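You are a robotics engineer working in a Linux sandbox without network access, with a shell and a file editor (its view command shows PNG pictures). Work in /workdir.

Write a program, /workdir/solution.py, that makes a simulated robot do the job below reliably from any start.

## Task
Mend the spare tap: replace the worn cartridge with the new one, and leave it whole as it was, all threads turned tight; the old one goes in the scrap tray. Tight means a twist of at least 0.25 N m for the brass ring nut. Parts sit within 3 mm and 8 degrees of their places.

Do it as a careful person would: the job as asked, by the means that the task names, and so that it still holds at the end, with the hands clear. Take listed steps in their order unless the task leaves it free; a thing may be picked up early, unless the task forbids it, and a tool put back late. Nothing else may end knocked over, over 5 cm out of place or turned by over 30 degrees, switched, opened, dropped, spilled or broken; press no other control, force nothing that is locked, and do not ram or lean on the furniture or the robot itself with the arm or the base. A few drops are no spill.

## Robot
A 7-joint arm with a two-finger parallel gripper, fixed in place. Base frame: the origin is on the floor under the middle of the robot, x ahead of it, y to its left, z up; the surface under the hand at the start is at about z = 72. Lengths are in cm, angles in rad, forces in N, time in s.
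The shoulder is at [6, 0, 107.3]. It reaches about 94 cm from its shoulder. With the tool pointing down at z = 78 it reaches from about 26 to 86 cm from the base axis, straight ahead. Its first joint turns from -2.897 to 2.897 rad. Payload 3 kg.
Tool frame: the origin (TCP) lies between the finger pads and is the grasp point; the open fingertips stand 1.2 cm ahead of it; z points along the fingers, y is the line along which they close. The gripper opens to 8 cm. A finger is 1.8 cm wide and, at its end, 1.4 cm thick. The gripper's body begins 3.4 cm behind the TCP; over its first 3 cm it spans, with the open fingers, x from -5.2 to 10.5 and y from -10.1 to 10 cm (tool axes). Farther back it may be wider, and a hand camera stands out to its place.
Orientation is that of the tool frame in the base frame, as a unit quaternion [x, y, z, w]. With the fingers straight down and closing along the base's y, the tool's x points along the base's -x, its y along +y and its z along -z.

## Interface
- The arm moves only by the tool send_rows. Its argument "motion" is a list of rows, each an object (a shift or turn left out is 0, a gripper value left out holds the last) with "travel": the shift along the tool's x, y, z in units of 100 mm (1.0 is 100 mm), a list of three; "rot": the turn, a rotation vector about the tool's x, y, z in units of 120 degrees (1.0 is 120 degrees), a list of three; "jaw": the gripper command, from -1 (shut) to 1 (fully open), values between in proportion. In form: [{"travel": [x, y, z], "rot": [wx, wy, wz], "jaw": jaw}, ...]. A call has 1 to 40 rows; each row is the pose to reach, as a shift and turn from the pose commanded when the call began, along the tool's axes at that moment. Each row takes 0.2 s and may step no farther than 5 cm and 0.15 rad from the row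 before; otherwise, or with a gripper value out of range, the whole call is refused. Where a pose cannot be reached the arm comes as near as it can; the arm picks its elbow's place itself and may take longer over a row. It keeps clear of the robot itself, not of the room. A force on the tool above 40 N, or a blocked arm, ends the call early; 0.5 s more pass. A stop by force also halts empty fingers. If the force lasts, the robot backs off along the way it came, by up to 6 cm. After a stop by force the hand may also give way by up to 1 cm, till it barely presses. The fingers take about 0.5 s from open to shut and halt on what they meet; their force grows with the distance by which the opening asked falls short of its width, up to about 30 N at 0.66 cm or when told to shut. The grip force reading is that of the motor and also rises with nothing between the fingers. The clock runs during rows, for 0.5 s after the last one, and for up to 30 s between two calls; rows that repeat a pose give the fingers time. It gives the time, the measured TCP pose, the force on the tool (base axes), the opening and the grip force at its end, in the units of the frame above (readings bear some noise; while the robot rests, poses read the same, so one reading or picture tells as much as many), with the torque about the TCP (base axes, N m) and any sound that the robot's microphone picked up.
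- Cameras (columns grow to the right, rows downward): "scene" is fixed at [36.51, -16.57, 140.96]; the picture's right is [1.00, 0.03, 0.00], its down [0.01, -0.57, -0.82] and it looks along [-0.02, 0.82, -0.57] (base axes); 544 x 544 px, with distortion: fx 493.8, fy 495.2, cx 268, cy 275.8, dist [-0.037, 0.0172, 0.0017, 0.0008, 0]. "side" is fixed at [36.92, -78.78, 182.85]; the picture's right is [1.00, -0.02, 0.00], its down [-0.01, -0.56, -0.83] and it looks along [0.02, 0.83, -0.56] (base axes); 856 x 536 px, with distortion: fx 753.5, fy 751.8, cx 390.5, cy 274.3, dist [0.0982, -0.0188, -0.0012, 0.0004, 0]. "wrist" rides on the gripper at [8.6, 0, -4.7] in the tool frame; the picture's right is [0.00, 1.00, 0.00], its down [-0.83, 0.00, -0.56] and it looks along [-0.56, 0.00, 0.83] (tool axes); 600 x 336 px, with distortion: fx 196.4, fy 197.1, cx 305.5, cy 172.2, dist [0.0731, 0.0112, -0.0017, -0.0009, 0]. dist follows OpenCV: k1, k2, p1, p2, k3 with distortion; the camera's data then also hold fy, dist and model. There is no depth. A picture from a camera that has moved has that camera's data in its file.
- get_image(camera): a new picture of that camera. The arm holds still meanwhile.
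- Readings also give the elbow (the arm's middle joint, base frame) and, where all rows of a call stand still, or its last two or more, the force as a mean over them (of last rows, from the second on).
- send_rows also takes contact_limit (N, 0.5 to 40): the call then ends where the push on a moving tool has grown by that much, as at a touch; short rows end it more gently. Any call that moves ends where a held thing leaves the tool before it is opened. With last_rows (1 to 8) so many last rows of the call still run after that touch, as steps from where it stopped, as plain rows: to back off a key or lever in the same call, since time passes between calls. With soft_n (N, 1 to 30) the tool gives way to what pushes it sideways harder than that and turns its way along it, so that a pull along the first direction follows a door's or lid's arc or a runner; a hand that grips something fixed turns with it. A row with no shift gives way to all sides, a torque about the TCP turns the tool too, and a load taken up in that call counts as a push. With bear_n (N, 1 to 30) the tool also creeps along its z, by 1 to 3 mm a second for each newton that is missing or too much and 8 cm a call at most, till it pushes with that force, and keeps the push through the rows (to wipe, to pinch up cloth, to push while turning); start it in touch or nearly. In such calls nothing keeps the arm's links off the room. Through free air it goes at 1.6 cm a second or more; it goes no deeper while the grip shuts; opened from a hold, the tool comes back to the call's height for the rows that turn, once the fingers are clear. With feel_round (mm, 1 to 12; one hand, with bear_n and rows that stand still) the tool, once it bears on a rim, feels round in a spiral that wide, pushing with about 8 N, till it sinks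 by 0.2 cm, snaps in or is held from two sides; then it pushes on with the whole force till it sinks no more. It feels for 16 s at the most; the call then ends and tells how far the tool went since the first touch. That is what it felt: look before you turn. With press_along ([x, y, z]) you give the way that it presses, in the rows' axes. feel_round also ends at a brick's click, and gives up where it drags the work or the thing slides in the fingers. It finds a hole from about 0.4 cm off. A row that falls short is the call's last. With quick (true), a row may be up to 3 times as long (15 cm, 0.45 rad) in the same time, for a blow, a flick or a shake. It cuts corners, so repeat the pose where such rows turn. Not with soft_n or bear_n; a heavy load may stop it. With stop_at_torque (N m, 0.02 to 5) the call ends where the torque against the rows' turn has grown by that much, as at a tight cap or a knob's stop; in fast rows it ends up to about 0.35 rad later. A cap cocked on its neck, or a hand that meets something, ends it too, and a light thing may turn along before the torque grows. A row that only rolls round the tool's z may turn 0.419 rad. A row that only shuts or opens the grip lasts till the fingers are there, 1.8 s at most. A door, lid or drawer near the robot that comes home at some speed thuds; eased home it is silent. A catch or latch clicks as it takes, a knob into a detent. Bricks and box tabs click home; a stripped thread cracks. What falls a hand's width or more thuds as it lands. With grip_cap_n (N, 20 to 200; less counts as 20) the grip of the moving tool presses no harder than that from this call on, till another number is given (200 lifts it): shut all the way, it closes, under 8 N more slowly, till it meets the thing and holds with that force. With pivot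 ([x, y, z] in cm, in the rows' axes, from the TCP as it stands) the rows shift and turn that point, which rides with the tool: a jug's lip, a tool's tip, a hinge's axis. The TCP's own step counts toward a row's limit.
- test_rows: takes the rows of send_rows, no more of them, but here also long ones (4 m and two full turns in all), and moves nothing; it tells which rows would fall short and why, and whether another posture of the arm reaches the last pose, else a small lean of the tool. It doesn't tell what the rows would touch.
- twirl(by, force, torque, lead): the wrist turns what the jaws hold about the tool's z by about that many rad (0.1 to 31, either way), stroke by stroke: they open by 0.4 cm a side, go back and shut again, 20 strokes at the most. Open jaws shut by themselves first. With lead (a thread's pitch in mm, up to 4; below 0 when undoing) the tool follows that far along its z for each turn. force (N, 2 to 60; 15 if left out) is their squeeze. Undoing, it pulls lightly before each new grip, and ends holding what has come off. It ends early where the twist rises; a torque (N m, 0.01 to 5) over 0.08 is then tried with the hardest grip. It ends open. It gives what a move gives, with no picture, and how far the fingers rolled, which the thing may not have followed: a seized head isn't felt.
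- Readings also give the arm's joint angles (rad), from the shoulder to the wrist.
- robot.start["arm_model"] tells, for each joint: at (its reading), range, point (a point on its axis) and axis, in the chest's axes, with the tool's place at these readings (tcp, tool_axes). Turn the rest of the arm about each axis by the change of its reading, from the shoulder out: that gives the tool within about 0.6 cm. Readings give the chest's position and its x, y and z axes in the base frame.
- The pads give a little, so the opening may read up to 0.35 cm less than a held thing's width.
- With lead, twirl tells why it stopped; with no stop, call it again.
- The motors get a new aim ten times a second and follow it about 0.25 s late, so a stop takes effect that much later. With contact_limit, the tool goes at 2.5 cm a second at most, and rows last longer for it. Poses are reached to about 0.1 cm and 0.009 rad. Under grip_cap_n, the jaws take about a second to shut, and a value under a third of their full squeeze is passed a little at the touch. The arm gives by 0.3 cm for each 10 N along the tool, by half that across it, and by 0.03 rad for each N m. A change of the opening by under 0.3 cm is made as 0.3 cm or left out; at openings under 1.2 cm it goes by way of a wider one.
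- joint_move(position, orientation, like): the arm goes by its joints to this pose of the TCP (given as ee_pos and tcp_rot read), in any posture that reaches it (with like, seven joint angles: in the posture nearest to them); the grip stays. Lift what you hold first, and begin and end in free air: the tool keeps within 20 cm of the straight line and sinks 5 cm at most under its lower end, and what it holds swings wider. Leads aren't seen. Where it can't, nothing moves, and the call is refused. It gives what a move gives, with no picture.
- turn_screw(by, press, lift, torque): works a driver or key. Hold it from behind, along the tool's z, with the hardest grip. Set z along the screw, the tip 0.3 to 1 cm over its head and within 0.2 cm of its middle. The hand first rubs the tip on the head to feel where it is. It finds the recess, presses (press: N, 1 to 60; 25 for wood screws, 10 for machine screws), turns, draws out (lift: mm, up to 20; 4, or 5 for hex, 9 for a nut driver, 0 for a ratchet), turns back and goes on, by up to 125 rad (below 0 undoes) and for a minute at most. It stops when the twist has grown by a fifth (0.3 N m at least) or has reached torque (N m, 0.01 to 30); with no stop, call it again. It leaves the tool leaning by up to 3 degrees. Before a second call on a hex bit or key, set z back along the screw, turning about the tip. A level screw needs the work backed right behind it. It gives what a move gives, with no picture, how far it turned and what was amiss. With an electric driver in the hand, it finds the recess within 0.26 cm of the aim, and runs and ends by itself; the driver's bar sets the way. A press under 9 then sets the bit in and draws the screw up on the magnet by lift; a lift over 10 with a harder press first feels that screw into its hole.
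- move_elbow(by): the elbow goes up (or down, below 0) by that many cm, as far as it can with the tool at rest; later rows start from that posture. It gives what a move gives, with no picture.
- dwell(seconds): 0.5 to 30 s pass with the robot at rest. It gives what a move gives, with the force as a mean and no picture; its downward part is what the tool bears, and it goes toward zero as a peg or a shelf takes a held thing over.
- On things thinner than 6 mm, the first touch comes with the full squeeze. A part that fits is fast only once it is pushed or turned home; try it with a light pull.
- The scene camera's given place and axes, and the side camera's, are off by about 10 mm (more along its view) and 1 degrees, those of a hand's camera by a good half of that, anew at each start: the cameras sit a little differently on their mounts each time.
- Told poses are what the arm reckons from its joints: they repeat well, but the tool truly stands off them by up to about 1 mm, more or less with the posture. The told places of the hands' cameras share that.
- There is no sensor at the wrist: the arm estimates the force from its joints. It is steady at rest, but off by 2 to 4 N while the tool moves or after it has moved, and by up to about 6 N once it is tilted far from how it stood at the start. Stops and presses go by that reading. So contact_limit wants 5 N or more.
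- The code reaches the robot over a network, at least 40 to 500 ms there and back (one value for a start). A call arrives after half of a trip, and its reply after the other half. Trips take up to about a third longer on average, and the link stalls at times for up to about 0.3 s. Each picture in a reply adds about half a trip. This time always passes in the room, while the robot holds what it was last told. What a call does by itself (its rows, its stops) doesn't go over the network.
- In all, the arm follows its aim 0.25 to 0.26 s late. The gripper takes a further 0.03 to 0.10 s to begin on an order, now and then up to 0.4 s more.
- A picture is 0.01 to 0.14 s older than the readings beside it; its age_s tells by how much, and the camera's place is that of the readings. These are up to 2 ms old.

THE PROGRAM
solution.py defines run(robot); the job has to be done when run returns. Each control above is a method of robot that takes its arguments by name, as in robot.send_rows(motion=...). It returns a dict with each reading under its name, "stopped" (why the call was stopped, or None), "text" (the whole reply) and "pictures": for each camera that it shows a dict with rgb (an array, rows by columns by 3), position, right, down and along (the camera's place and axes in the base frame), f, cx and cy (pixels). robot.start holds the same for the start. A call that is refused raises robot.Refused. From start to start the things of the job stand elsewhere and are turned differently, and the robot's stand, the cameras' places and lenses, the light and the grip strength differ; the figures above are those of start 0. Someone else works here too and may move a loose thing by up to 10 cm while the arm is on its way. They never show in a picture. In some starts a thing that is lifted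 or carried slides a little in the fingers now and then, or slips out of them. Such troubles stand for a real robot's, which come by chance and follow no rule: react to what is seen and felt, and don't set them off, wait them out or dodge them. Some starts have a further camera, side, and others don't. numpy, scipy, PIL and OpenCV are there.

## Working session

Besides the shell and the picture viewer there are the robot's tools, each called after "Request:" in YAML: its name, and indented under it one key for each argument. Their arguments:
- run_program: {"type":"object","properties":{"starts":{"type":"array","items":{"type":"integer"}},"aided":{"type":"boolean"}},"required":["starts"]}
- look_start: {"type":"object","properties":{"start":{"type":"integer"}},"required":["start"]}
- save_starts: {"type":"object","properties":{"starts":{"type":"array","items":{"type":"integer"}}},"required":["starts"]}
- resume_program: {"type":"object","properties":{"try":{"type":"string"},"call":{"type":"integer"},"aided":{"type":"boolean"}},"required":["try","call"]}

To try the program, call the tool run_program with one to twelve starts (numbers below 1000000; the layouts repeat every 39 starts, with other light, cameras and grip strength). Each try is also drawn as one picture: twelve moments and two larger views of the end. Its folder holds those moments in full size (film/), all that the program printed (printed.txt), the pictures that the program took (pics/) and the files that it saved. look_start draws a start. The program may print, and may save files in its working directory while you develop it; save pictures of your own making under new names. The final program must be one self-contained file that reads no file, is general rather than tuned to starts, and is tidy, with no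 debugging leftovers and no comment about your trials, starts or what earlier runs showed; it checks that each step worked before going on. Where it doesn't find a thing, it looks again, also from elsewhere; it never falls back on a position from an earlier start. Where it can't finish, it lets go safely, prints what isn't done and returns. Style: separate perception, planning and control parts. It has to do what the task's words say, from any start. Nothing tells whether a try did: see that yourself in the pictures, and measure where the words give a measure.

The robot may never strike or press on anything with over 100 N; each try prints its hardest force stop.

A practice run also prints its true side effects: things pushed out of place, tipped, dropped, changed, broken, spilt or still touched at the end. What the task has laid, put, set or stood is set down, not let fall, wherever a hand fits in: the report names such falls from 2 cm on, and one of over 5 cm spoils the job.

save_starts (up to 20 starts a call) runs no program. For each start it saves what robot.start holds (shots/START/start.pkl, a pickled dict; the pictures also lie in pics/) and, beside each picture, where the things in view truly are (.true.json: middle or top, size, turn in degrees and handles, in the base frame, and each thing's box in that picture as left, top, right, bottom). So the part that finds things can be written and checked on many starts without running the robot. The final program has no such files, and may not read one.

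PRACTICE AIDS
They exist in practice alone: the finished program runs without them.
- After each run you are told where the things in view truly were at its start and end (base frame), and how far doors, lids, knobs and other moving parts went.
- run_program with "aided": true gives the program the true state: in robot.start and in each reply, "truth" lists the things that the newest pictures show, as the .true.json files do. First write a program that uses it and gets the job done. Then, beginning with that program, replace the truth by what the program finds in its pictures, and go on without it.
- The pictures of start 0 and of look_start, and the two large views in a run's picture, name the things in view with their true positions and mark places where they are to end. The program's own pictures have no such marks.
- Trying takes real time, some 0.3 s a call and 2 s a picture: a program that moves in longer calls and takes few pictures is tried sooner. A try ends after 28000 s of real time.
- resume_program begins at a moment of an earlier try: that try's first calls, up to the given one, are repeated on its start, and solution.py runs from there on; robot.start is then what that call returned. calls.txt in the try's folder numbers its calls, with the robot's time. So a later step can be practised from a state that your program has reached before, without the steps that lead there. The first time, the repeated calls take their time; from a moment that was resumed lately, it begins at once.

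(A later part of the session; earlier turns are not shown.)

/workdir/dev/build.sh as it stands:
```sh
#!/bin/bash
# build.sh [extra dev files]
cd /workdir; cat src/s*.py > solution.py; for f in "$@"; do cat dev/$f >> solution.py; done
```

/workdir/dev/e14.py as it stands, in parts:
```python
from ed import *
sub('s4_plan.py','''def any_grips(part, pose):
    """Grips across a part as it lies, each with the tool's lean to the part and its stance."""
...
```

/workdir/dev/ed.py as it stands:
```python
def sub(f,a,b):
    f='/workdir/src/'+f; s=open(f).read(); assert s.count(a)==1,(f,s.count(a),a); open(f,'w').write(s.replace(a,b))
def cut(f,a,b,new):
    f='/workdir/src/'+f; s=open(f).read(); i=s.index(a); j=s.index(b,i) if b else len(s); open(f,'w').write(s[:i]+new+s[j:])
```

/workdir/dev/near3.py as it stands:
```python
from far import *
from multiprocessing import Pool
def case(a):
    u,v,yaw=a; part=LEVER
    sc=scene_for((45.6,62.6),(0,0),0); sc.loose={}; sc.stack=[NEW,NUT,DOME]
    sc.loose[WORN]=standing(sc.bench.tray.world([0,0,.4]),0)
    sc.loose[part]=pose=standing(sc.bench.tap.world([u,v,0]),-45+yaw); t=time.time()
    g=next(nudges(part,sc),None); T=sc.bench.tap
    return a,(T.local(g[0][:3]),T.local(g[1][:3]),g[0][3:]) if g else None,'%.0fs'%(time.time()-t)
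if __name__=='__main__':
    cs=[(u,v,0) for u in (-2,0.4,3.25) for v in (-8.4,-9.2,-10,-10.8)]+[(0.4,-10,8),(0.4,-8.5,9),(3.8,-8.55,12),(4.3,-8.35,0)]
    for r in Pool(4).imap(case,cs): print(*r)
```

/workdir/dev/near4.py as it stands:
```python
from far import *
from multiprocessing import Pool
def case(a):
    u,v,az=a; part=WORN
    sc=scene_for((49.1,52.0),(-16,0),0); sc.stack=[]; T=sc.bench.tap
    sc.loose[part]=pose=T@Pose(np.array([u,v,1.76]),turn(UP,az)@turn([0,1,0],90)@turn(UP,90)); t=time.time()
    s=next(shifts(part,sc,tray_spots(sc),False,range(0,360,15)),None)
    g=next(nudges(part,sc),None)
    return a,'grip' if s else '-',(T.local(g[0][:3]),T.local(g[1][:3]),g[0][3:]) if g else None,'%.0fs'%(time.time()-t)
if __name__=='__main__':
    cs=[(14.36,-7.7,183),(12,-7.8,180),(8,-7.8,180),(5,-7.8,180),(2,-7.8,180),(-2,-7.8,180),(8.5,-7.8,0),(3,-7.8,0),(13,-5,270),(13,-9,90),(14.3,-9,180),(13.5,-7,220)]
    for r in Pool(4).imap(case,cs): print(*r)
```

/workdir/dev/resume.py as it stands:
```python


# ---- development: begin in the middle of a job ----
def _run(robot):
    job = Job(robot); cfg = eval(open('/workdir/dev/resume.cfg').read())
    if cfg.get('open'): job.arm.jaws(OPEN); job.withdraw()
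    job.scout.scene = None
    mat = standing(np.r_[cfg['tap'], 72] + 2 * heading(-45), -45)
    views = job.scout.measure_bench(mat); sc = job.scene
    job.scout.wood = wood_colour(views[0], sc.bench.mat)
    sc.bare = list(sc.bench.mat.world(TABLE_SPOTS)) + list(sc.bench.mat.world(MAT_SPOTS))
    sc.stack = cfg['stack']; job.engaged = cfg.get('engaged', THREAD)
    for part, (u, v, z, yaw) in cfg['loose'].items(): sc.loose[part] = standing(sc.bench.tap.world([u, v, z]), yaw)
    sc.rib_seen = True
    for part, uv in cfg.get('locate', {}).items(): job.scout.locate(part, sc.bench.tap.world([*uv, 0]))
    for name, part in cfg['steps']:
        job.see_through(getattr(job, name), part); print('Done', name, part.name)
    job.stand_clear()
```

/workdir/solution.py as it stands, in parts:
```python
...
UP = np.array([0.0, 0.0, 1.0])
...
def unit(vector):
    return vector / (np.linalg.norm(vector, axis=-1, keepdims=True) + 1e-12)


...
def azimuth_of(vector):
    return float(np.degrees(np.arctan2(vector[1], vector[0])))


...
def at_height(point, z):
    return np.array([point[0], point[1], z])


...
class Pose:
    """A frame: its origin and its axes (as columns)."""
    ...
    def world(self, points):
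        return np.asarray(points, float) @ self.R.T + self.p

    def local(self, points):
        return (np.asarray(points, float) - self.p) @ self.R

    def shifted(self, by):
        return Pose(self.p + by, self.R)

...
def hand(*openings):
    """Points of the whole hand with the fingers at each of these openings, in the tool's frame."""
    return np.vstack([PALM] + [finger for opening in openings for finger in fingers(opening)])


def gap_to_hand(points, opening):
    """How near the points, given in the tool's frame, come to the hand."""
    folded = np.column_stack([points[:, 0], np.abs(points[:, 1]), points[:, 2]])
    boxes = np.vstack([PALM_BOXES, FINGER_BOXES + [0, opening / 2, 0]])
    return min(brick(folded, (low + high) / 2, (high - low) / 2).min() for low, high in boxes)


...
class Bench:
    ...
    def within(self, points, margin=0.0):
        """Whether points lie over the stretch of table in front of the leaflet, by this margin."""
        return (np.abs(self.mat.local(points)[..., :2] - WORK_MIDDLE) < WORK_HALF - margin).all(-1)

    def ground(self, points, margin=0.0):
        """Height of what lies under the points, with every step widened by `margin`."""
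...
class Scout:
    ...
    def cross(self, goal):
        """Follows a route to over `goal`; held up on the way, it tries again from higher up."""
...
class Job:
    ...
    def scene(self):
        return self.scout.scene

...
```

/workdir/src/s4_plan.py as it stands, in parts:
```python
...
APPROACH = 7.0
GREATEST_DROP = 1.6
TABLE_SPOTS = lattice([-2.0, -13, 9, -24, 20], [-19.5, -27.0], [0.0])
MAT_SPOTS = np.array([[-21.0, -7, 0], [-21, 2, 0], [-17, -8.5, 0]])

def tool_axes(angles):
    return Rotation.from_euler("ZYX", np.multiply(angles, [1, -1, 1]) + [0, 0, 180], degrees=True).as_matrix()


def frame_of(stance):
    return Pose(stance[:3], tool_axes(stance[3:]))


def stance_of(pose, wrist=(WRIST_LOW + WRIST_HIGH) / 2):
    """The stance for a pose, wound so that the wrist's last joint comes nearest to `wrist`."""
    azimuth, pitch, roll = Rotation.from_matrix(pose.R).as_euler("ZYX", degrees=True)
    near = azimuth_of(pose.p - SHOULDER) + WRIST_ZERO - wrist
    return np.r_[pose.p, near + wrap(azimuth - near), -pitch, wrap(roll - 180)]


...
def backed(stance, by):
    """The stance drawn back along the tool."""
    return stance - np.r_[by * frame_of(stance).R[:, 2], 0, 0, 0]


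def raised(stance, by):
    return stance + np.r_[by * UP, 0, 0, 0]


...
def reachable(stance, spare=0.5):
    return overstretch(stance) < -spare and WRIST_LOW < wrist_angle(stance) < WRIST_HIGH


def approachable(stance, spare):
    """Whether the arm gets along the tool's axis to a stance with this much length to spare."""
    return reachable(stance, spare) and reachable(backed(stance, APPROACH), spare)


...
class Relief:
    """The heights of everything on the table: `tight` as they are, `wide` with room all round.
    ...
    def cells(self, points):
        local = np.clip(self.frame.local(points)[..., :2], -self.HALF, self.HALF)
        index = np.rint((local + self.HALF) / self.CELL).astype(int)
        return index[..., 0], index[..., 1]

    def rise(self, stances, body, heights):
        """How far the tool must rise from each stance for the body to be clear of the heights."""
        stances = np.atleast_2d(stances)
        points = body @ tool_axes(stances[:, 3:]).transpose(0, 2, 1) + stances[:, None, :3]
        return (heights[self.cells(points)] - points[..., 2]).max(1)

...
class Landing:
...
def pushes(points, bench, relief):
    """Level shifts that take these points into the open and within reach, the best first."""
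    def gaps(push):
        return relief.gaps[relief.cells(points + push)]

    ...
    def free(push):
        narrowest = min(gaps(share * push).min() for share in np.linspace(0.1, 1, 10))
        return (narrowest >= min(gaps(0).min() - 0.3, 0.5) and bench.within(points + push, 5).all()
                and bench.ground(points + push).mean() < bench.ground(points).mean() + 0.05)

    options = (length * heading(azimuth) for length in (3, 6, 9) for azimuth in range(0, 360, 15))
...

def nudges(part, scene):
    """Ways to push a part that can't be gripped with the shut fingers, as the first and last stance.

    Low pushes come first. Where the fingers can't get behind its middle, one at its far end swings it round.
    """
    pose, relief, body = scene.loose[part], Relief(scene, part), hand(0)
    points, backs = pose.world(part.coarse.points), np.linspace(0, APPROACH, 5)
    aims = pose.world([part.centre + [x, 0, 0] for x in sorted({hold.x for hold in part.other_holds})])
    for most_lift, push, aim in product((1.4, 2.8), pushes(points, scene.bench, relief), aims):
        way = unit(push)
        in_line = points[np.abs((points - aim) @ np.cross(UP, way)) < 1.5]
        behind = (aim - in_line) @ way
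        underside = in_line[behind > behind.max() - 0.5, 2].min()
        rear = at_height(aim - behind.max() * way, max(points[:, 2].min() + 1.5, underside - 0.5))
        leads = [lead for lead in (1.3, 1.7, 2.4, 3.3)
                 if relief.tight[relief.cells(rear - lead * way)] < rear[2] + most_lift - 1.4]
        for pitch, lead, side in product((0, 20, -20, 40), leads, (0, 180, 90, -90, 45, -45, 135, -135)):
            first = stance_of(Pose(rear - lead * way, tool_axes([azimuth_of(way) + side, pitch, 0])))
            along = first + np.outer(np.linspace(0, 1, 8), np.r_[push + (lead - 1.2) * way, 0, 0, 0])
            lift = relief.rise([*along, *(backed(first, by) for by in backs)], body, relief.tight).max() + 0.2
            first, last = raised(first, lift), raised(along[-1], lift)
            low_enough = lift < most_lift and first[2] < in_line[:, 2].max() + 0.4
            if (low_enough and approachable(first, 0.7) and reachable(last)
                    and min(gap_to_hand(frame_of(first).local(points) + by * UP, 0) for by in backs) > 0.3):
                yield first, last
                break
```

```bash
cd /workdir/dev && python - <<'E'
from ed import *
f='s4_plan.py'
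cut(f,"def nudges(part, scene):",None,'''def nudges(part, scene):
    """Ways to push a part that can't be gripped with the shut fingers, as the first and last stance.

    Where they can't get behind its middle, a push at its far end swings it round.
    """
    pose, relief, body = scene.loose[part], Relief(scene, part), hand(0)
    points, backs = pose.world(part.coarse.points), np.linspace(0, APPROACH, 5)
    aims = pose.world([part.centre + [x, 0, 0] for x in sorted({hold.x for hold in part.other_holds})])
    for (most_lift, aside), push, aim in product(NUDGE_SEARCHES, pushes(points, scene.bench, relief), aims):
        way, across = unit(push), np.cross(UP, unit(push))
        in_line = points[np.abs((points - aim) @ across) < 1.5]
        behind = (aim - in_line) @ way
        underside = in_line[behind > behind.max() - 0.5, 2].min()
        rear = at_height(aim + aside * across - behind.max() * way, max(points[:, 2].min() + 1.5, underside - 0.5))
        highest = min(rear[2] + most_lift, in_line[:, 2].max() + 0.4)
        leads = [lead for lead in (1.3, 1.7, 2.4, 3.3) if relief.tight[relief.cells(rear - lead * way)] < highest - 1.4]
        for pitch, lead, side in product((0, 20, -20, 40), leads, (0, 180, 90, -90, 45, -45, 135, -135)):
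            first = stance_of(Pose(rear - lead * way, tool_axes([azimuth_of(way) + side, pitch, 0])))
            along = first + np.outer(np.linspace(0, 1, 8), np.r_[push + (lead - 1.2) * way, 0, 0, 0])
            lift = relief.rise([*along, *(backed(first, by) for by in backs)], body, relief.tight).max() + 0.2
            first, last = raised(first, lift), raised(along[-1], lift)
            if (first[2] < highest and approachable(first, 0.7) and reachable(last)
                    and min(gap_to_hand(frame_of(first).local(points) + by * UP, 0) for by in backs) > 0.3):
                yield first, last
                break
''')
sub(f,"GREATEST_DROP = 1.6\n","GREATEST_DROP = 1.6\nNUDGE_SEARCHES = ((1.4, 0.0), (2.8, 0.8), (2.8, -0.8))  # how far a push may be raised, and how far off its line it is\n")
E
./build.sh; awk 'length>120' ../solution.py; OMP_NUM_THREADS=1 python near4.py;  OMP_NUM_THREADS=1 python near3.py | cut -c1-150 | tail -5
```

```text
(14.36, -7.7, 183) - (array([15.6, -5.5,  3.8]), array([  9.2, -11.9,   3.8]), array([225., -20.,   0.])) 9s
(12, -7.8, 180) - (array([14.1, -7.5,  3.8]), array([ 5. , -9.9,  3.8]), array([240., -20.,  -0.])) 15s
(8, -7.8, 180) - (array([10.4, -8.6,  3.6]), array([ 0.2, -8.6,  3.6]), array([225., -20.,   0.])) 9s
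(5, -7.8, 180) - (array([ 7.4, -8.6,  3.6]), array([-2.8, -8.6,  3.6]), array([225., -20.,   0.])) 7s
(2, -7.8, 180) - (array([ 4.4, -8.6,  3.1]), array([-5.8, -8.6,  3.1]), array([225., -20.,   0.])) 7s
(-2, -7.8, 180) grip (array([ 0.4, -8.6,  3. ]), array([-9.8, -8.6,  3. ]), array([225., -20.,   0.])) 11s
(8.5, -7.8, 0) - (array([  7.5, -11. ,   1.4]), array([10. , -8.5,  1.4]), array([225.,   0.,   0.])) 8s
(3, -7.8, 0) - (array([11.2, -8.6,  3.6]), array([ 2.1, -8.6,  3.6]), array([225., -20.,   0.])) 9s
(13, -5, 270) grip (array([ 13. , -13.2,   1.4]), array([ 13. , -10.1,   1.4]), array([225.,   0.,   0.])) 3s
(13, -9, 90) - None 3s
(14.3, -9, 180) - (array([15.6, -6.7,  3.8]), array([ 11.2, -11. ,   3.8]), array([225., -20.,   0.])) 6s
(13.5, -7, 220) grip (array([15.7, -5.6,  3.8]), array([ 10.6, -10.7,   3.8]), array([225., -20.,   0.])) 4s
(3.25, -10.8, 0) (array([10.1, -7.9,  2.2]), array([  5.8, -12.2,   2.2]), array([225.,   0.,   0.])) 1s
(0.4, -10, 8) (array([12.9, -7.7,  4.1]), array([ 5.9, -9.6,  4.1]), array([240., -20.,  -0.])) 11s
(0.4, -8.5, 9) (array([12.2, -8.5,  3.2]), array([ 2.7, -8.5,  3.2]), array([225., -20.,   0.])) 9s
(3.8, -8.55, 12) (array([16.1, -5.4,  4.3]), array([ 9.9, -9. ,  4.3]), array([390.,  40.,   0.])) 21s
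(4.3, -8.35, 0) (array([14.3, -5.8,  4.1]), array([  7.9, -12.3,   4.1]), array([225., -20.,   0.])) 2s
```

```bash
cd /workdir/dev && python - <<'E'
from ed import *
f='s4_plan.py'
sub(f,'''        narrowest = min(gaps(share * push).min() for share in np.linspace(0.1, 1, 10))
        return (narrowest >= min(gaps(0).min() - 0.3, 0.5) and bench.within(points + push, 5).all()
                and bench.ground(points + push).mean() < bench.ground(points).mean() + 0.05)
''','''        on_the_way = np.linspace(0.1, 1, 10)[:, None, None] * push
        return (gaps(on_the_way).min() >= min(gaps(0).min() - 0.3, 0.5) and bench.within(points + push, 5).all()
                and bench.ground(points + on_the_way).mean(1).max() < bench.ground(points).mean() + 0.05)
''')
E
./build.sh; awk 'length>120' ../solution.py; OMP_NUM_THREADS=1 python near4.py | cut -c1-150;  OMP_NUM_THREADS=1 python near3.py | grep -c None; grep -A2 "DROP worn" ../runs/092_start1051/log.txt | tail -1 | cut -c1-60
python - <<'E'
s=open('/workdir/dev/resume.py').read()
if 'true_block' not in s:
    s=s.replace("    job.scout.wood =","    if cfg.get('true_block'): sc.bench.block = mat.shifted(UP)\n    job.scout.wood =")
    open('/workdir/dev/resume.py','w').write(s)
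E
echo "dict(open=True, true_block=True, tap=[47.7,53.4], stack=[], loose={LEVER:(0,-19.5,-1,-45),DOME:(-11,-19.5,-1,-45),NUT:(22,-19.5,-1,-45),NEW:(-14.7,-2.3,0,-110)}, locate={WORN:(12,-8)}, steps=[('scrap',WORN)])" > resume.cfg; ./build.sh proxy.py resume.py
```

```text
(14.36, -7.7, 183) - (array([15.6, -5.5,  3.8]), array([  9.2, -11.9,   3.8]), array([225., -20.,   0.])) 8s
(12, -7.8, 180) - (array([14.1, -7.5,  3.8]), array([ 5. , -9.9,  3.8]), array([240., -20.,  -0.])) 14s
(8, -7.8, 180) - (array([10.4, -8.6,  3.6]), array([ 0.2, -8.6,  3.6]), array([225., -20.,   0.])) 9s
(5, -7.8, 180) - (array([ 7.4, -8.6,  3.6]), array([-2.8, -8.6,  3.6]), array([225., -20.,   0.])) 6s
(2, -7.8, 180) - (array([ 4.4, -8.6,  3.1]), array([-5.8, -8.6,  3.1]), array([225., -20.,   0.])) 6s
(-2, -7.8, 180) grip (array([ 0.4, -8.6,  3. ]), array([-9.8, -8.6,  3. ]), array([225., -20.,   0.])) 9s
(8.5, -7.8, 0) - (array([15. , -6.2,  3.9]), array([ 9.7, -9.3,  3.9]), array([390.,  40.,   0.])) 12s
(3, -7.8, 0) - (array([11.2, -8.6,  3.6]), array([ 2.1, -8.6,  3.6]), array([225., -20.,   0.])) 9s
(13, -5, 270) grip (array([ 13. , -13.2,   1.4]), array([ 13. , -10.1,   1.4]), array([225.,   0.,   0.])) 3s
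(13, -9, 90) - None 3s
(14.3, -9, 180) - (array([15.6, -6.7,  3.8]), array([ 11.2, -11. ,   3.8]), array([225., -20.,   0.])) 5s
(13.5, -7, 220) grip (array([15.7, -5.6,  3.8]), array([ 10.6, -10.7,   3.8]), array([225., -20.,   0.])) 3s
0
 72 t158 travel<land<put_down         n3 [16.91 -7.18 84.01]
```

```bash
cd /workdir && ls && cat dev/resume.cfg && cat dev/build.sh && diff -r src src_bak_092 | head -120
```

```text
dev
log.txt
pics
runs
shots
solution.py
solution_final_068.py
solution_final_069.py
solution_final_075.py
solution_final_082.py
solution_final_092.py
src
src_bak_029
src_bak_058
src_bak_066
src_bak_075
src_bak_082
src_bak_092
start0
tmp_list.py
v
dict(open=True, true_block=True, tap=[47.7,53.4], stack=[], loose={LEVER:(0,-19.5,-1,-45),DOME:(-11,-19.5,-1,-45),NUT:(22,-19.5,-1,-45),NEW:(-14.7,-2.3,0,-110)}, locate={WORN:(12,-8)}, steps=[('scrap',WORN)])
#!/bin/bash
# build.sh [extra dev files]
cd /workdir; cat src/s*.py > solution.py; for f in "$@"; do cat dev/$f >> solution.py; done
diff -r src/s4_plan.py src_bak_092/s4_plan.py
61d60
< NUDGE_SEARCHES = ((1.4, 0.0), (2.8, 0.8), (2.8, -0.8))  # how far a push may be raised, and how far off its line it is
361,363c360,362
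<         on_the_way = np.linspace(0.1, 1, 10)[:, None, None] * push
<         return (gaps(on_the_way).min() >= min(gaps(0).min() - 0.3, 0.5) and bench.within(points + push, 5).all()
<                 and bench.ground(points + on_the_way).mean(1).max() < bench.ground(points).mean() + 0.05)
---
>         narrowest = min(gaps(share * push).min() for share in np.linspace(0.1, 1, 10))
>         return (narrowest >= min(gaps(0).min() - 0.3, 0.5) and bench.within(points + push, 5).all()
>                 and bench.ground(points + push).mean() < bench.ground(points).mean() + 0.05)
377,379c376,378
<     for (most_lift, aside), push, aim in product(NUDGE_SEARCHES, pushes(points, scene.bench, relief), aims):
<         way, across = unit(push), np.cross(UP, unit(push))
<         in_line = points[np.abs((points - aim) @ across) < 1.5]
---
>     for push, aim in product(pushes(points, scene.bench, relief), aims):
>         way = unit(push)
>         in_line = points[np.abs((points - aim) @ np.cross(UP, way)) < 1.5]
382,384c381,382
<         rear = at_height(aim + aside * across - behind.max() * way, max(points[:, 2].min() + 1.5, underside - 0.5))
<         highest = min(rear[2] + most_lift, in_line[:, 2].max() + 0.4)
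<         leads = [lead for lead in (1.3, 1.7, 2.4, 3.3) if relief.tight[relief.cells(rear - lead * way)] < highest - 1.4]
---
>         rear = at_height(aim - behind.max() * way, max(points[:, 2].min() + 1.5, underside - 0.5))
>         leads = [lead for lead in (1.3, 1.7, 2.4, 3.3) if relief.tight[relief.cells(rear - lead * way)] < rear[2]]
390c388
<             if (first[2] < highest and approachable(first, 0.7) and reachable(last)
---
>             if (lift < 1.4 and first[2] < in_line[:, 2].max() + 0.4 and approachable(first, 0.7) and reachable(last)
```

Request:
resume_program:
  try: "092_start1051"
  call: 72
  aided: true

```text
start 1051: the program ran to its end; ended at 532 s after 145 calls; force stops 0; side effects: none; picture: runs/093_start1051/film.png
truly, at the start (base frame, cm): new cartridge middle [35.7, 62.2, 76.5], turned -20.0 degrees; chrome dome middle [47.7, 53.4, 85.5], turned -45.0 degrees; chrome lever middle [50.6, 50.5, 89.0], turned -45.0 degrees; scrap tray top [58.7, 33.9, 73.4], turned -45.0 degrees
truly, at the end (base frame, cm): new cartridge middle [35.7, 62.2, 76.5], turned -20.0 degrees; brass ring nut middle [49.5, 24.0, 73.0], turned 84.0 degrees; chrome dome middle [26.2, 47.3, 73.3], turned -45.0 degrees; chrome lever middle [36.2, 37.9, 74.2], turned -45.0 degrees; worn cartridge middle [59.5, 32.9, 75.1], turned -2.0 degrees; scrap tray top [58.7, 33.9, 73.4], turned -45.0 degrees; spare tap middle [51.4, 49.7, 79.3], turned -45.0 degrees; green work board middle [49.1, 52.0, 72.5], turned -45.0 degrees; scrap tray middle [58.7, 33.9, 74.1], turned -45.0 degrees
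The worn cartridge is not seen where it was.
Done scrap worn cartridge
```

```bash
cd /workdir && dev/build.sh && python dev/unused.py; awk 'length>120' solution.py | wc -l; wc -l solution.py; cp -r src src_bak_094; cp solution.py solution_final_094.py; grep -nE "open\(|truth|pickle|imwrite|start [0-9]|TODO|debug" solution.py | head
```

```text
def run
1735 lines
0
1734 solution.py
```

Request:
run_program:
  starts: [243,244,245,246,247,248,249,250,251,252,253,254]

```text
start 243: the program ran to its end; ended at 525 s after 253 calls; force stops 0; side effects: none; picture: runs/094_start243/film.png
truly, at the start (base frame, cm): new cartridge middle [28.7, 63.0, 76.5], turned -17.0 degrees; chrome dome middle [40.7, 53.4, 85.5], turned -45.0 degrees; chrome lever middle [43.5, 50.5, 89.0], turned -45.0 degrees; scrap tray top [51.6, 33.9, 73.4], turned -45.0 degrees; spare tap middle [44.4, 49.7, 79.3], turned -45.0 degrees; green work board middle [42.1, 52.0, 72.5], turned -45.0 degrees; scrap tray middle [51.6, 33.9, 74.1], turned -45.0 degrees
truly, at the end (base frame, cm): new cartridge middle [40.5, 53.3, 85.7], turned -45.0 degrees; chrome dome middle [40.6, 53.4, 85.5], turned 180.0 degrees; chrome lever middle [43.5, 50.5, 89.0], turned -45.0 degrees; worn cartridge middle [51.7, 36.5, 75.3], turned -1.0 degrees; scrap tray top [51.6, 34.0, 73.4], turned -45.0 degrees; spare tap middle [44.3, 49.7, 79.3], turned -45.0 degrees; green work board middle [42.1, 52.0, 72.5], turned -45.0 degrees; scrap tray middle [51.6, 34.0, 74.1], turned -45.0 degrees
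Done: take off the lever
The dome slipped out of the fingers.
Done: take off the dome
Done: take off the ring nut
The worn cartridge slipped out of the fingers.
Done: put the worn cartridge in the scrap tray
The new cartridge slipped out of the fingers.
Done: fit the new cartridge
The ring nut took a twist of about 0.57 N m.
Done: fit the ring nut
Done: fit the dome
Done: fit the lever

start 244: the program ran to its end; ended at 426 s after 218 calls; force stops 0; side effects: none; picture: runs/094_start244/film.png
truly, at the start (base frame, cm): new cartridge middle [44.9, 64.6, 76.5], turned -5.0 degrees; chrome dome middle [58.3, 56.9, 85.5], turned -45.0 degrees; chrome lever middle [61.2, 54.0, 89.0], turned -45.0 degrees; scrap tray top [69.3, 37.5, 73.4], turned -45.0 degrees
truly, at the end (base frame, cm): new cartridge middle [58.2, 57.0, 85.7], turned -45.0 degrees; chrome dome middle [58.2, 57.0, 85.5], turned -46.0 degrees; chrome lever middle [61.0, 54.1, 89.0], turned -46.0 degrees; worn cartridge middle [69.1, 37.6, 76.9], turned 0.0 degrees; scrap tray top [69.3, 37.5, 73.4], turned -45.0 degrees; spare tap middle [61.9, 53.2, 79.3], turned -45.0 degrees; green work board middle [59.7, 55.5, 72.5], turned -45.0 degrees; scrap tray middle [69.3, 37.5, 74.1], turned -45.0 degrees
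Done: take off the lever
Done: take off the dome
Done: take off the ring nut
Done: put the worn cartridge in the scrap tray
Done: fit the new cartridge
The ring nut took a twist of about 0.68 N m.
Done: fit the ring nut
Done: fit the dome
Done: fit the lever

start 245: the program ran to its end; ended at 524 s after 228 calls; force stops 0; side effects: none; picture: runs/094_start245/film.png
truly, at the start (base frame, cm): new cartridge middle [32.5, 72.8, 76.5], turned 130.0 degrees; chrome dome middle [44.2, 64.0, 85.5], turned -45.0 degrees; chrome lever middle [47.1, 61.1, 89.0], turned -45.0 degrees; scrap tray top [55.2, 44.5, 73.4], turned -45.0 degrees; spare tap middle [47.9, 60.3, 79.3], turned -45.0 degrees; scrap tray middle [55.2, 44.5, 74.1], turned -45.0 degrees; green work board middle [45.6, 62.6, 72.5], turned -45.0 degrees
truly, at the end (base frame, cm): new cartridge middle [43.6, 63.9, 85.7], turned -43.0 degrees; chrome dome middle [43.7, 63.9, 85.5], turned 163.0 degrees; chrome lever middle [46.7, 61.2, 89.0], turned -42.0 degrees; worn cartridge middle [55.1, 44.5, 76.9], turned 0.0 degrees; scrap tray top [55.2, 44.6, 73.4], turned -45.0 degrees; spare tap middle [47.6, 60.4, 79.3], turned -43.0 degrees; green work board middle [45.6, 62.6, 72.5], turned -45.0 degrees; scrap tray middle [55.2, 44.6, 74.1], turned -45.0 degrees
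Done: take off the lever
The dome slipped out of the fingers.
Done: take off the dome
Done: take off the ring nut
Done: put the worn cartridge in the scrap tray
Done: fit the new cartridge
The ring nut took a twist of about 0.47 N m.
Done: fit the ring nut
Done: fit the dome
Done: fit the lever

start 246: the program ran to its end; ended at 420 s after 214 calls; force stops 0; side effects: none; picture: runs/094_start246/film.png
truly, at the start (base frame, cm): new cartridge middle [26.0, 72.7, 76.5], turned -3.0 degrees; chrome dome middle [40.7, 60.5, 85.5], turned -45.0 degrees; chrome lever middle [43.5, 57.6, 89.0], turned -45.0 degrees; scrap tray top [51.6, 41.0, 73.4], turned -45.0 degrees; spare tap middle [44.4, 56.7, 79.3], turned -45.0 degrees; green work board middle [42.1, 59.0, 72.5], turned -45.0 degrees
truly, at the end (base frame, cm): new cartridge middle [40.4, 60.4, 85.7], turned -46.0 degrees; chrome dome middle [40.5, 60.5, 85.5], turned -45.0 degrees; chrome lever middle [43.4, 57.6, 89.0], turned -44.0 degrees; worn cartridge middle [51.3, 40.8, 76.9], turned 0.0 degrees; scrap tray top [51.6, 41.0, 73.4], turned -45.0 degrees; spare tap middle [44.2, 56.7, 79.3], turned -45.0 degrees; green work board middle [42.1, 59.0, 72.5], turned -45.0 degrees; scrap tray middle [51.6, 41.0, 74.1], turned -45.0 degrees
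Done: take off the lever
Done: take off the dome
Done: take off the ring nut
Done: put the worn cartridge in the scrap tray
Done: fit the new cartridge
The ring nut took a twist of about 0.67 N m.
Done: fit the ring nut
Done: fit the dome
Done: fit the lever

start 247: the program ran to its end; ended at 459 s after 219 calls; force stops 0; side effects: none; picture: runs/094_start247/film.png
truly, at the start (base frame, cm): new cartridge middle [38.1, 67.2, 76.5], turned 118.0 degrees; chrome dome middle [51.3, 56.9, 85.5], turned -45.0 degrees; chrome lever middle [54.1, 54.0, 89.0], turned -45.0 degrees; scrap tray top [62.2, 37.5, 73.4], turned -45.0 degrees
truly, at the end (base frame, cm): new cartridge middle [51.2, 56.9, 85.7], turned -47.0 degrees; chrome dome middle [51.2, 57.0, 85.5], turned -46.0 degrees; chrome lever middle [54.1, 54.1, 89.0], turned -45.0 degrees; worn cartridge middle [62.3, 37.5, 76.9], turned 0.0 degrees; scrap tray top [62.2, 37.5, 73.4], turned -45.0 degrees; spare tap middle [54.9, 53.3, 79.3], turned -45.0 degrees; green work board middle [52.7, 55.5, 72.5], turned -45.0 degrees; scrap tray middle [62.2, 37.5, 74.1], turned -45.0 degrees
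Done: take off the lever
Done: take off the dome
Done: take off the ring nut
Done: put the worn cartridge in the scrap tray
Done: fit the new cartridge
The ring nut took a twist of about 0.58 N m.
Done: fit the ring nut
Done: fit the dome
Done: fit the lever

start 248: the program ran to its end; ended at 609 s after 258 calls; force stops 0; side effects: none; picture: runs/094_start248/film.png
truly, at the start (base frame, cm): new cartridge middle [25.8, 78.6, 76.5], turned -149.0 degrees; chrome dome middle [40.7, 67.5, 85.5], turned -45.0 degrees; chrome lever middle [43.5, 64.7, 89.0], turned -45.0 degrees; scrap tray top [51.6, 48.1, 73.4], turned -45.0 degrees; scrap tray middle [51.6, 48.1, 74.1], turned -45.0 degrees
truly, at the end (base frame, cm): new cartridge middle [40.6, 67.6, 85.7], turned -46.0 degrees; chrome dome middle [40.7, 67.6, 85.5], turned -46.0 degrees; chrome lever middle [43.5, 64.7, 89.0], turned -46.0 degrees; worn cartridge middle [51.6, 48.1, 76.9], turned 0.0 degrees; scrap tray top [51.6, 48.1, 73.4], turned -45.0 degrees; spare tap middle [44.3, 63.9, 79.3], turned -46.0 degrees; green work board middle [42.1, 66.1, 72.5], turned -45.0 degrees; scrap tray middle [51.6, 48.1, 74.1], turned -45.0 degrees
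Done: take off the lever
Done: take off the dome
Done: take off the ring nut
Done: put the worn cartridge in the scrap tray
The new cartridge is not seen where it was.
Done: fit the new cartridge
The ring nut took a twist of about 0.50 N m.
Done: fit the ring nut
Done: fit the dome
Done: fit the lever

start 249: the program ran to its end; ended at 540 s after 235 calls; force stops 0; side effects: none; picture: runs/094_start249/film.png
truly, at the start (base frame, cm): new cartridge middle [34.3, 68.1, 76.5], turned -5.0 degrees; chrome dome middle [47.7, 60.5, 85.5], turned -45.0 degrees; chrome lever middle [50.6, 57.6, 89.0], turned -45.0 degrees; scrap tray top [58.7, 41.0, 73.4], turned -45.0 degrees
truly, at the end (base frame, cm): new cartridge middle [47.6, 60.5, 85.7], turned -45.0 degrees; chrome dome middle [47.6, 60.5, 85.5], turned -39.0 degrees; chrome lever middle [50.5, 57.6, 89.0], turned -45.0 degrees; worn cartridge middle [58.6, 41.1, 76.9], turned 0.0 degrees; scrap tray top [58.7, 41.0, 73.4], turned -45.0 degrees; spare tap middle [51.3, 56.8, 79.3], turned -45.0 degrees; green work board middle [49.1, 59.0, 72.5], turned -45.0 degrees; scrap tray middle [58.7, 41.0, 74.1], turned -45.0 degrees
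Done: take off the lever
Done: take off the dome
Done: take off the ring nut
Done: put the worn cartridge in the scrap tray
Done: fit the new cartridge
The ring nut took a twist of about 0.58 N m.
Done: fit the ring nut
The dome slipped out of the fingers.
Done: fit the dome
Done: fit the lever

start 250: the program ran to its end; ended at 448 s after 221 calls; force stops 0; side effects: none; picture: runs/094_start250/film.png
truly, at the start (base frame, cm): new cartridge middle [30.8, 71.7, 76.5], turned -5.0 degrees; chrome dome middle [44.2, 64.0, 85.5], turned -45.0 degrees; chrome lever middle [47.1, 61.1, 89.0], turned -45.0 degrees; scrap tray top [55.2, 44.5, 73.4], turned -45.0 degrees
truly, at the end (base frame, cm): new cartridge middle [44.2, 64.1, 85.7], turned -46.0 degrees; chrome dome middle [44.3, 64.1, 85.5], turned -46.0 degrees; chrome lever middle [47.1, 61.1, 89.0], turned -46.0 degrees; worn cartridge middle [55.3, 44.6, 76.9], turned 0.0 degrees; scrap tray top [55.2, 44.6, 73.4], turned -45.0 degrees; spare tap middle [47.9, 60.3, 79.3], turned -46.0 degrees; green work board middle [45.6, 62.6, 72.5], turned -45.0 degrees; scrap tray middle [55.2, 44.6, 74.1], turned -45.0 degrees
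Done: take off the lever
Done: take off the dome
Done: take off the ring nut
Done: put the worn cartridge in the scrap tray
Done: fit the new cartridge
The ring nut took a twist of about 0.52 N m.
Done: fit the ring nut
Done: fit the dome
Done: fit the lever

start 251: the program ran to its end; ended at 455 s after 217 calls; force stops 0; side effects: none; picture: runs/094_start251/film.png
truly, at the start (base frame, cm): new cartridge middle [44.9, 64.6, 76.5], turned -5.0 degrees; chrome dome middle [58.3, 56.9, 85.5], turned -45.0 degrees; chrome lever middle [61.2, 54.0, 89.0], turned -45.0 degrees; scrap tray top [69.3, 37.5, 73.4], turned -45.0 degrees
truly, at the end (base frame, cm): new cartridge middle [58.0, 56.9, 85.7], turned -43.0 degrees; chrome dome middle [58.1, 56.9, 85.5], turned -44.0 degrees; chrome lever middle [61.1, 54.1, 89.0], turned -43.0 degrees; worn cartridge middle [69.2, 37.5, 76.9], turned 0.0 degrees; scrap tray top [69.3, 37.5, 73.4], turned -45.0 degrees; spare tap middle [61.9, 53.3, 79.3], turned -44.0 degrees; green work board middle [59.8, 55.5, 72.5], turned -45.0 degrees; scrap tray middle [69.3, 37.5, 74.1], turned -45.0 degrees
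Done: take off the lever
Done: take off the dome
Done: take off the ring nut
Done: put the worn cartridge in the scrap tray
Done: fit the new cartridge
The ring nut took a twist of about 0.59 N m.
Done: fit the ring nut
Done: fit the dome
Done: fit the lever

start 252: the program ran to its end; ended at 512 s after 183 calls; force stops 0; side effects: none; picture: runs/094_start252/film.png
truly, at the start (base frame, cm): new cartridge middle [41.4, 68.1, 76.5], turned -5.0 degrees; chrome dome middle [54.8, 60.5, 85.5], turned -45.0 degrees; chrome lever middle [57.7, 57.6, 89.0], turned -45.0 degrees; scrap tray top [65.8, 41.0, 73.4], turned -45.0 degrees
truly, at the end (base frame, cm): new cartridge middle [41.4, 68.1, 76.5], turned -5.0 degrees; chrome dome middle [54.8, 60.5, 85.5], turned -45.0 degrees; chrome lever middle [71.2, 71.4, 77.7], turned 4.0 degrees; worn cartridge middle [54.7, 60.4, 85.7], turned -45.0 degrees; scrap tray top [65.8, 41.0, 73.4], turned -45.0 degrees; spare tap middle [58.5, 56.7, 79.3], turned -45.0 degrees; green work board middle [56.2, 59.0, 72.5], turned -45.0 degrees; scrap tray middle [65.8, 41.0, 74.1], turned -45.0 degrees
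The lever slipped out of the fingers.
Stopped: the lever could not be found. Not done: take off the lever; take off the dome; take off the ring nut; put the worn cartridge in the scrap tray; fit the new cartridge; fit the ring nut; fit the dome; fit the lever

start 253: the program ran to its end; ended at 542 s after 237 calls; force stops 0; side effects: none; picture: runs/094_start253/film.png
truly, at the start (base frame, cm): new cartridge middle [35.4, 79.0, 76.5], turned 30.0 degrees; chrome dome middle [47.7, 67.5, 85.5], turned -45.0 degrees; chrome lever middle [50.6, 64.7, 89.0], turned -45.0 degrees; scrap tray top [58.7, 48.1, 73.4], turned -45.0 degrees
truly, at the end (base frame, cm): new cartridge middle [47.5, 67.5, 85.7], turned -46.0 degrees; chrome dome middle [47.5, 67.6, 85.5], turned -45.0 degrees; chrome lever middle [50.4, 64.6, 89.0], turned -46.0 degrees; worn cartridge middle [58.6, 48.1, 76.9], turned 0.0 degrees; scrap tray top [58.7, 48.1, 73.4], turned -45.0 degrees; spare tap middle [51.2, 63.8, 79.3], turned -46.0 degrees; green work board middle [49.1, 66.1, 72.5], turned -45.0 degrees; scrap tray middle [58.7, 48.1, 74.1], turned -45.0 degrees
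Done: take off the lever
Done: take off the dome
Done: take off the ring nut
Done: put the worn cartridge in the scrap tray
Done: fit the new cartridge
The ring nut took a twist of about 0.58 N m.
Done: fit the ring nut
Done: fit the dome
Done: fit the lever

start 254: the program ran to its end; ended at 543 s after 253 calls; force stops 0; side effects: none; picture: runs/094_start254/film.png
truly, at the start (base frame, cm): new cartridge middle [30.6, 66.4, 76.5], turned -140.0 degrees; chrome dome middle [44.2, 56.9, 85.5], turned -45.0 degrees; chrome lever middle [47.1, 54.0, 89.0], turned -45.0 degrees; scrap tray top [55.2, 37.5, 73.4], turned -45.0 degrees
truly, at the end (base frame, cm): new cartridge middle [44.1, 56.9, 85.7], turned -44.0 degrees; chrome dome middle [44.1, 56.9, 85.5], turned -179.0 degrees; chrome lever middle [47.0, 54.1, 89.0], turned -45.0 degrees; worn cartridge middle [55.1, 37.6, 76.9], turned 0.0 degrees; scrap tray top [55.2, 37.5, 73.4], turned -45.0 degrees; spare tap middle [47.9, 53.2, 79.3], turned -45.0 degrees; green work board middle [45.6, 55.5, 72.5], turned -45.0 degrees; scrap tray middle [55.2, 37.5, 74.1], turned -45.0 degrees
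Done: take off the lever
Done: take off the dome
Done: take off the ring nut
Done: put the worn cartridge in the scrap tray
The new cartridge is not seen where it was.
Done: fit the new cartridge
The ring nut took a twist of about 0.54 N m.
Done: fit the ring nut
The dome slipped out of the fingers.
Done: fit the dome
Done: fit the lever
```

View /workdir/runs/094_start252/film.png

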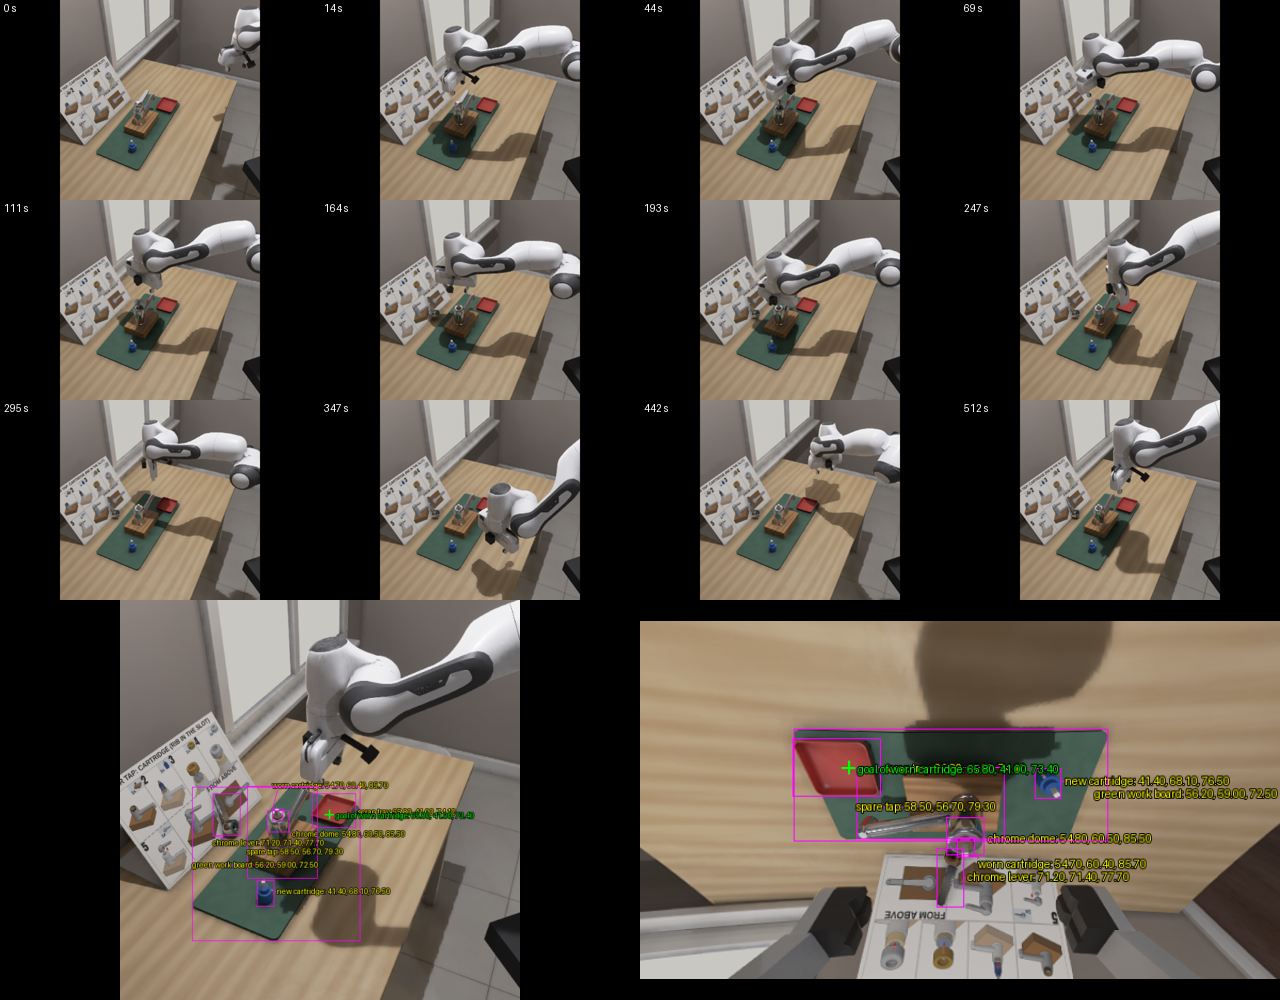

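```bash
cd /workdir && head -40 runs/094_start252/calls.txt | cut -c1-200; ls runs/094_start252/pics | head -60; ls runs/094_start252/film
```

```text
1 0.1 s get_image
2 0.3 s get_image
3 4.2 s send_rows
4 4.3 s get_image
5 6.2 s send_rows
6 6.4 s get_image
7 10.4 s send_rows
8 10.6 s get_image
9 14.4 s send_rows
10 14.6 s get_image
11 18.2 s send_rows
12 18.3 s get_image
13 25.6 s send_rows
14 25.8 s get_image
15 29.6 s send_rows
16 32.3 s send_rows
17 33.8 s send_rows
18 35.5 s send_rows
19 37.1 s send_rows
20 38.8 s send_rows
21 40.5 s send_rows
22 44.0 s send_rows
23 44.2 s get_image
24 48.8 s send_rows
25 48.9 s get_image
26 53.5 s send_rows
27 53.7 s get_image
28 59.5 s send_rows
29 59.7 s get_image
30 64.3 s send_rows
31 64.5 s get_image
32 69.1 s send_rows
33 69.3 s get_image
34 99.5 s test_rows
35 103.3 s send_rows
36 105.2 s send_rows
37 106.2 s send_rows
38 107.9 s send_rows
39 109.6 s send_rows
40 111.2 s send_rows
000_scene.json
000_scene.png
000_side.json
000_side.png
000_wrist.json
000_wrist.png
001_scene.json
001_scene.png
002_wrist.json
002_wrist.png
004_wrist.json
004_wrist.png
007_wrist.json
007_wrist.png
009_wrist.json
009_wrist.png
012_wrist.json
012_wrist.png
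014_wrist.json
014_wrist.png
017_wrist.json
017_wrist.png
029_wrist.json
029_wrist.png
031_wrist.json
031_wrist.png
034_wrist.json
034_wrist.png
037_wrist.json
037_wrist.png
039_wrist.json
039_wrist.png
042_wrist.json
042_wrist.png
054_wrist.json
054_wrist.png
057_wrist.json
057_wrist.png
059_wrist.json
059_wrist.png
072_wrist.json
072_wrist.png
074_wrist.json
074_wrist.png
077_wrist.json
077_wrist.png
080_wrist.json
080_wrist.png
098_wrist.json
098_wrist.png
101_wrist.json
101_wrist.png
103_wrist.json
103_wrist.png
105_wrist.json
105_wrist.png
108_wrist.json
108_wrist.png
110_wrist.json
110_wrist.png
00_0s.png
01_14s.png
02_44s.png
03_69s.png
04_111s.png
05_164s.png
06_193s.png
07_247s.png
08_295s.png
09_347s.png
10_442s.png
11_512s.png
```

```bash
cd /workdir && sed -n 36,70p runs/094_start252/calls.txt | cut -c1-200 | paste -sd' '; python - <<'E'
from PIL import Image
import glob
fs=[f'runs/094_start252/pics/{n:03d}_wrist.png' for n in (17,29,31,34,37,39,42,54,57,59,72,74)]
W=Image.new('RGB',(1800,336*4))
for i,f in enumerate(fs):
    W.paste(Image.open(f),((i%3)*600,(i//3)*336))
W.save('v/m252.png')
E
```

```text
36 105.2 s send_rows 37 106.2 s send_rows 38 107.9 s send_rows 39 109.6 s send_rows 40 111.2 s send_rows 41 115.0 s send_rows 42 115.2 s get_image 43 119.8 s send_rows 44 120.0 s get_image 45 124.6 s send_rows 46 124.8 s get_image 47 145.9 s test_rows 48 148.6 s send_rows 49 150.3 s send_rows 50 151.3 s send_rows 51 155.1 s send_rows 52 158.1 s send_rows 53 159.8 s send_rows 54 161.5 s send_rows 55 164.2 s send_rows 56 164.4 s get_image 57 169.0 s send_rows 58 169.2 s get_image 59 173.8 s send_rows 60 173.9 s get_image 61 183.3 s send_rows 62 183.4 s get_image 63 187.2 s send_rows 64 189.8 s send_rows 65 191.5 s send_rows 66 193.2 s send_rows 67 194.5 s send_rows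 68 196.2 s send_rows 69 197.9 s send_rows 70 199.2 s send_rows
```

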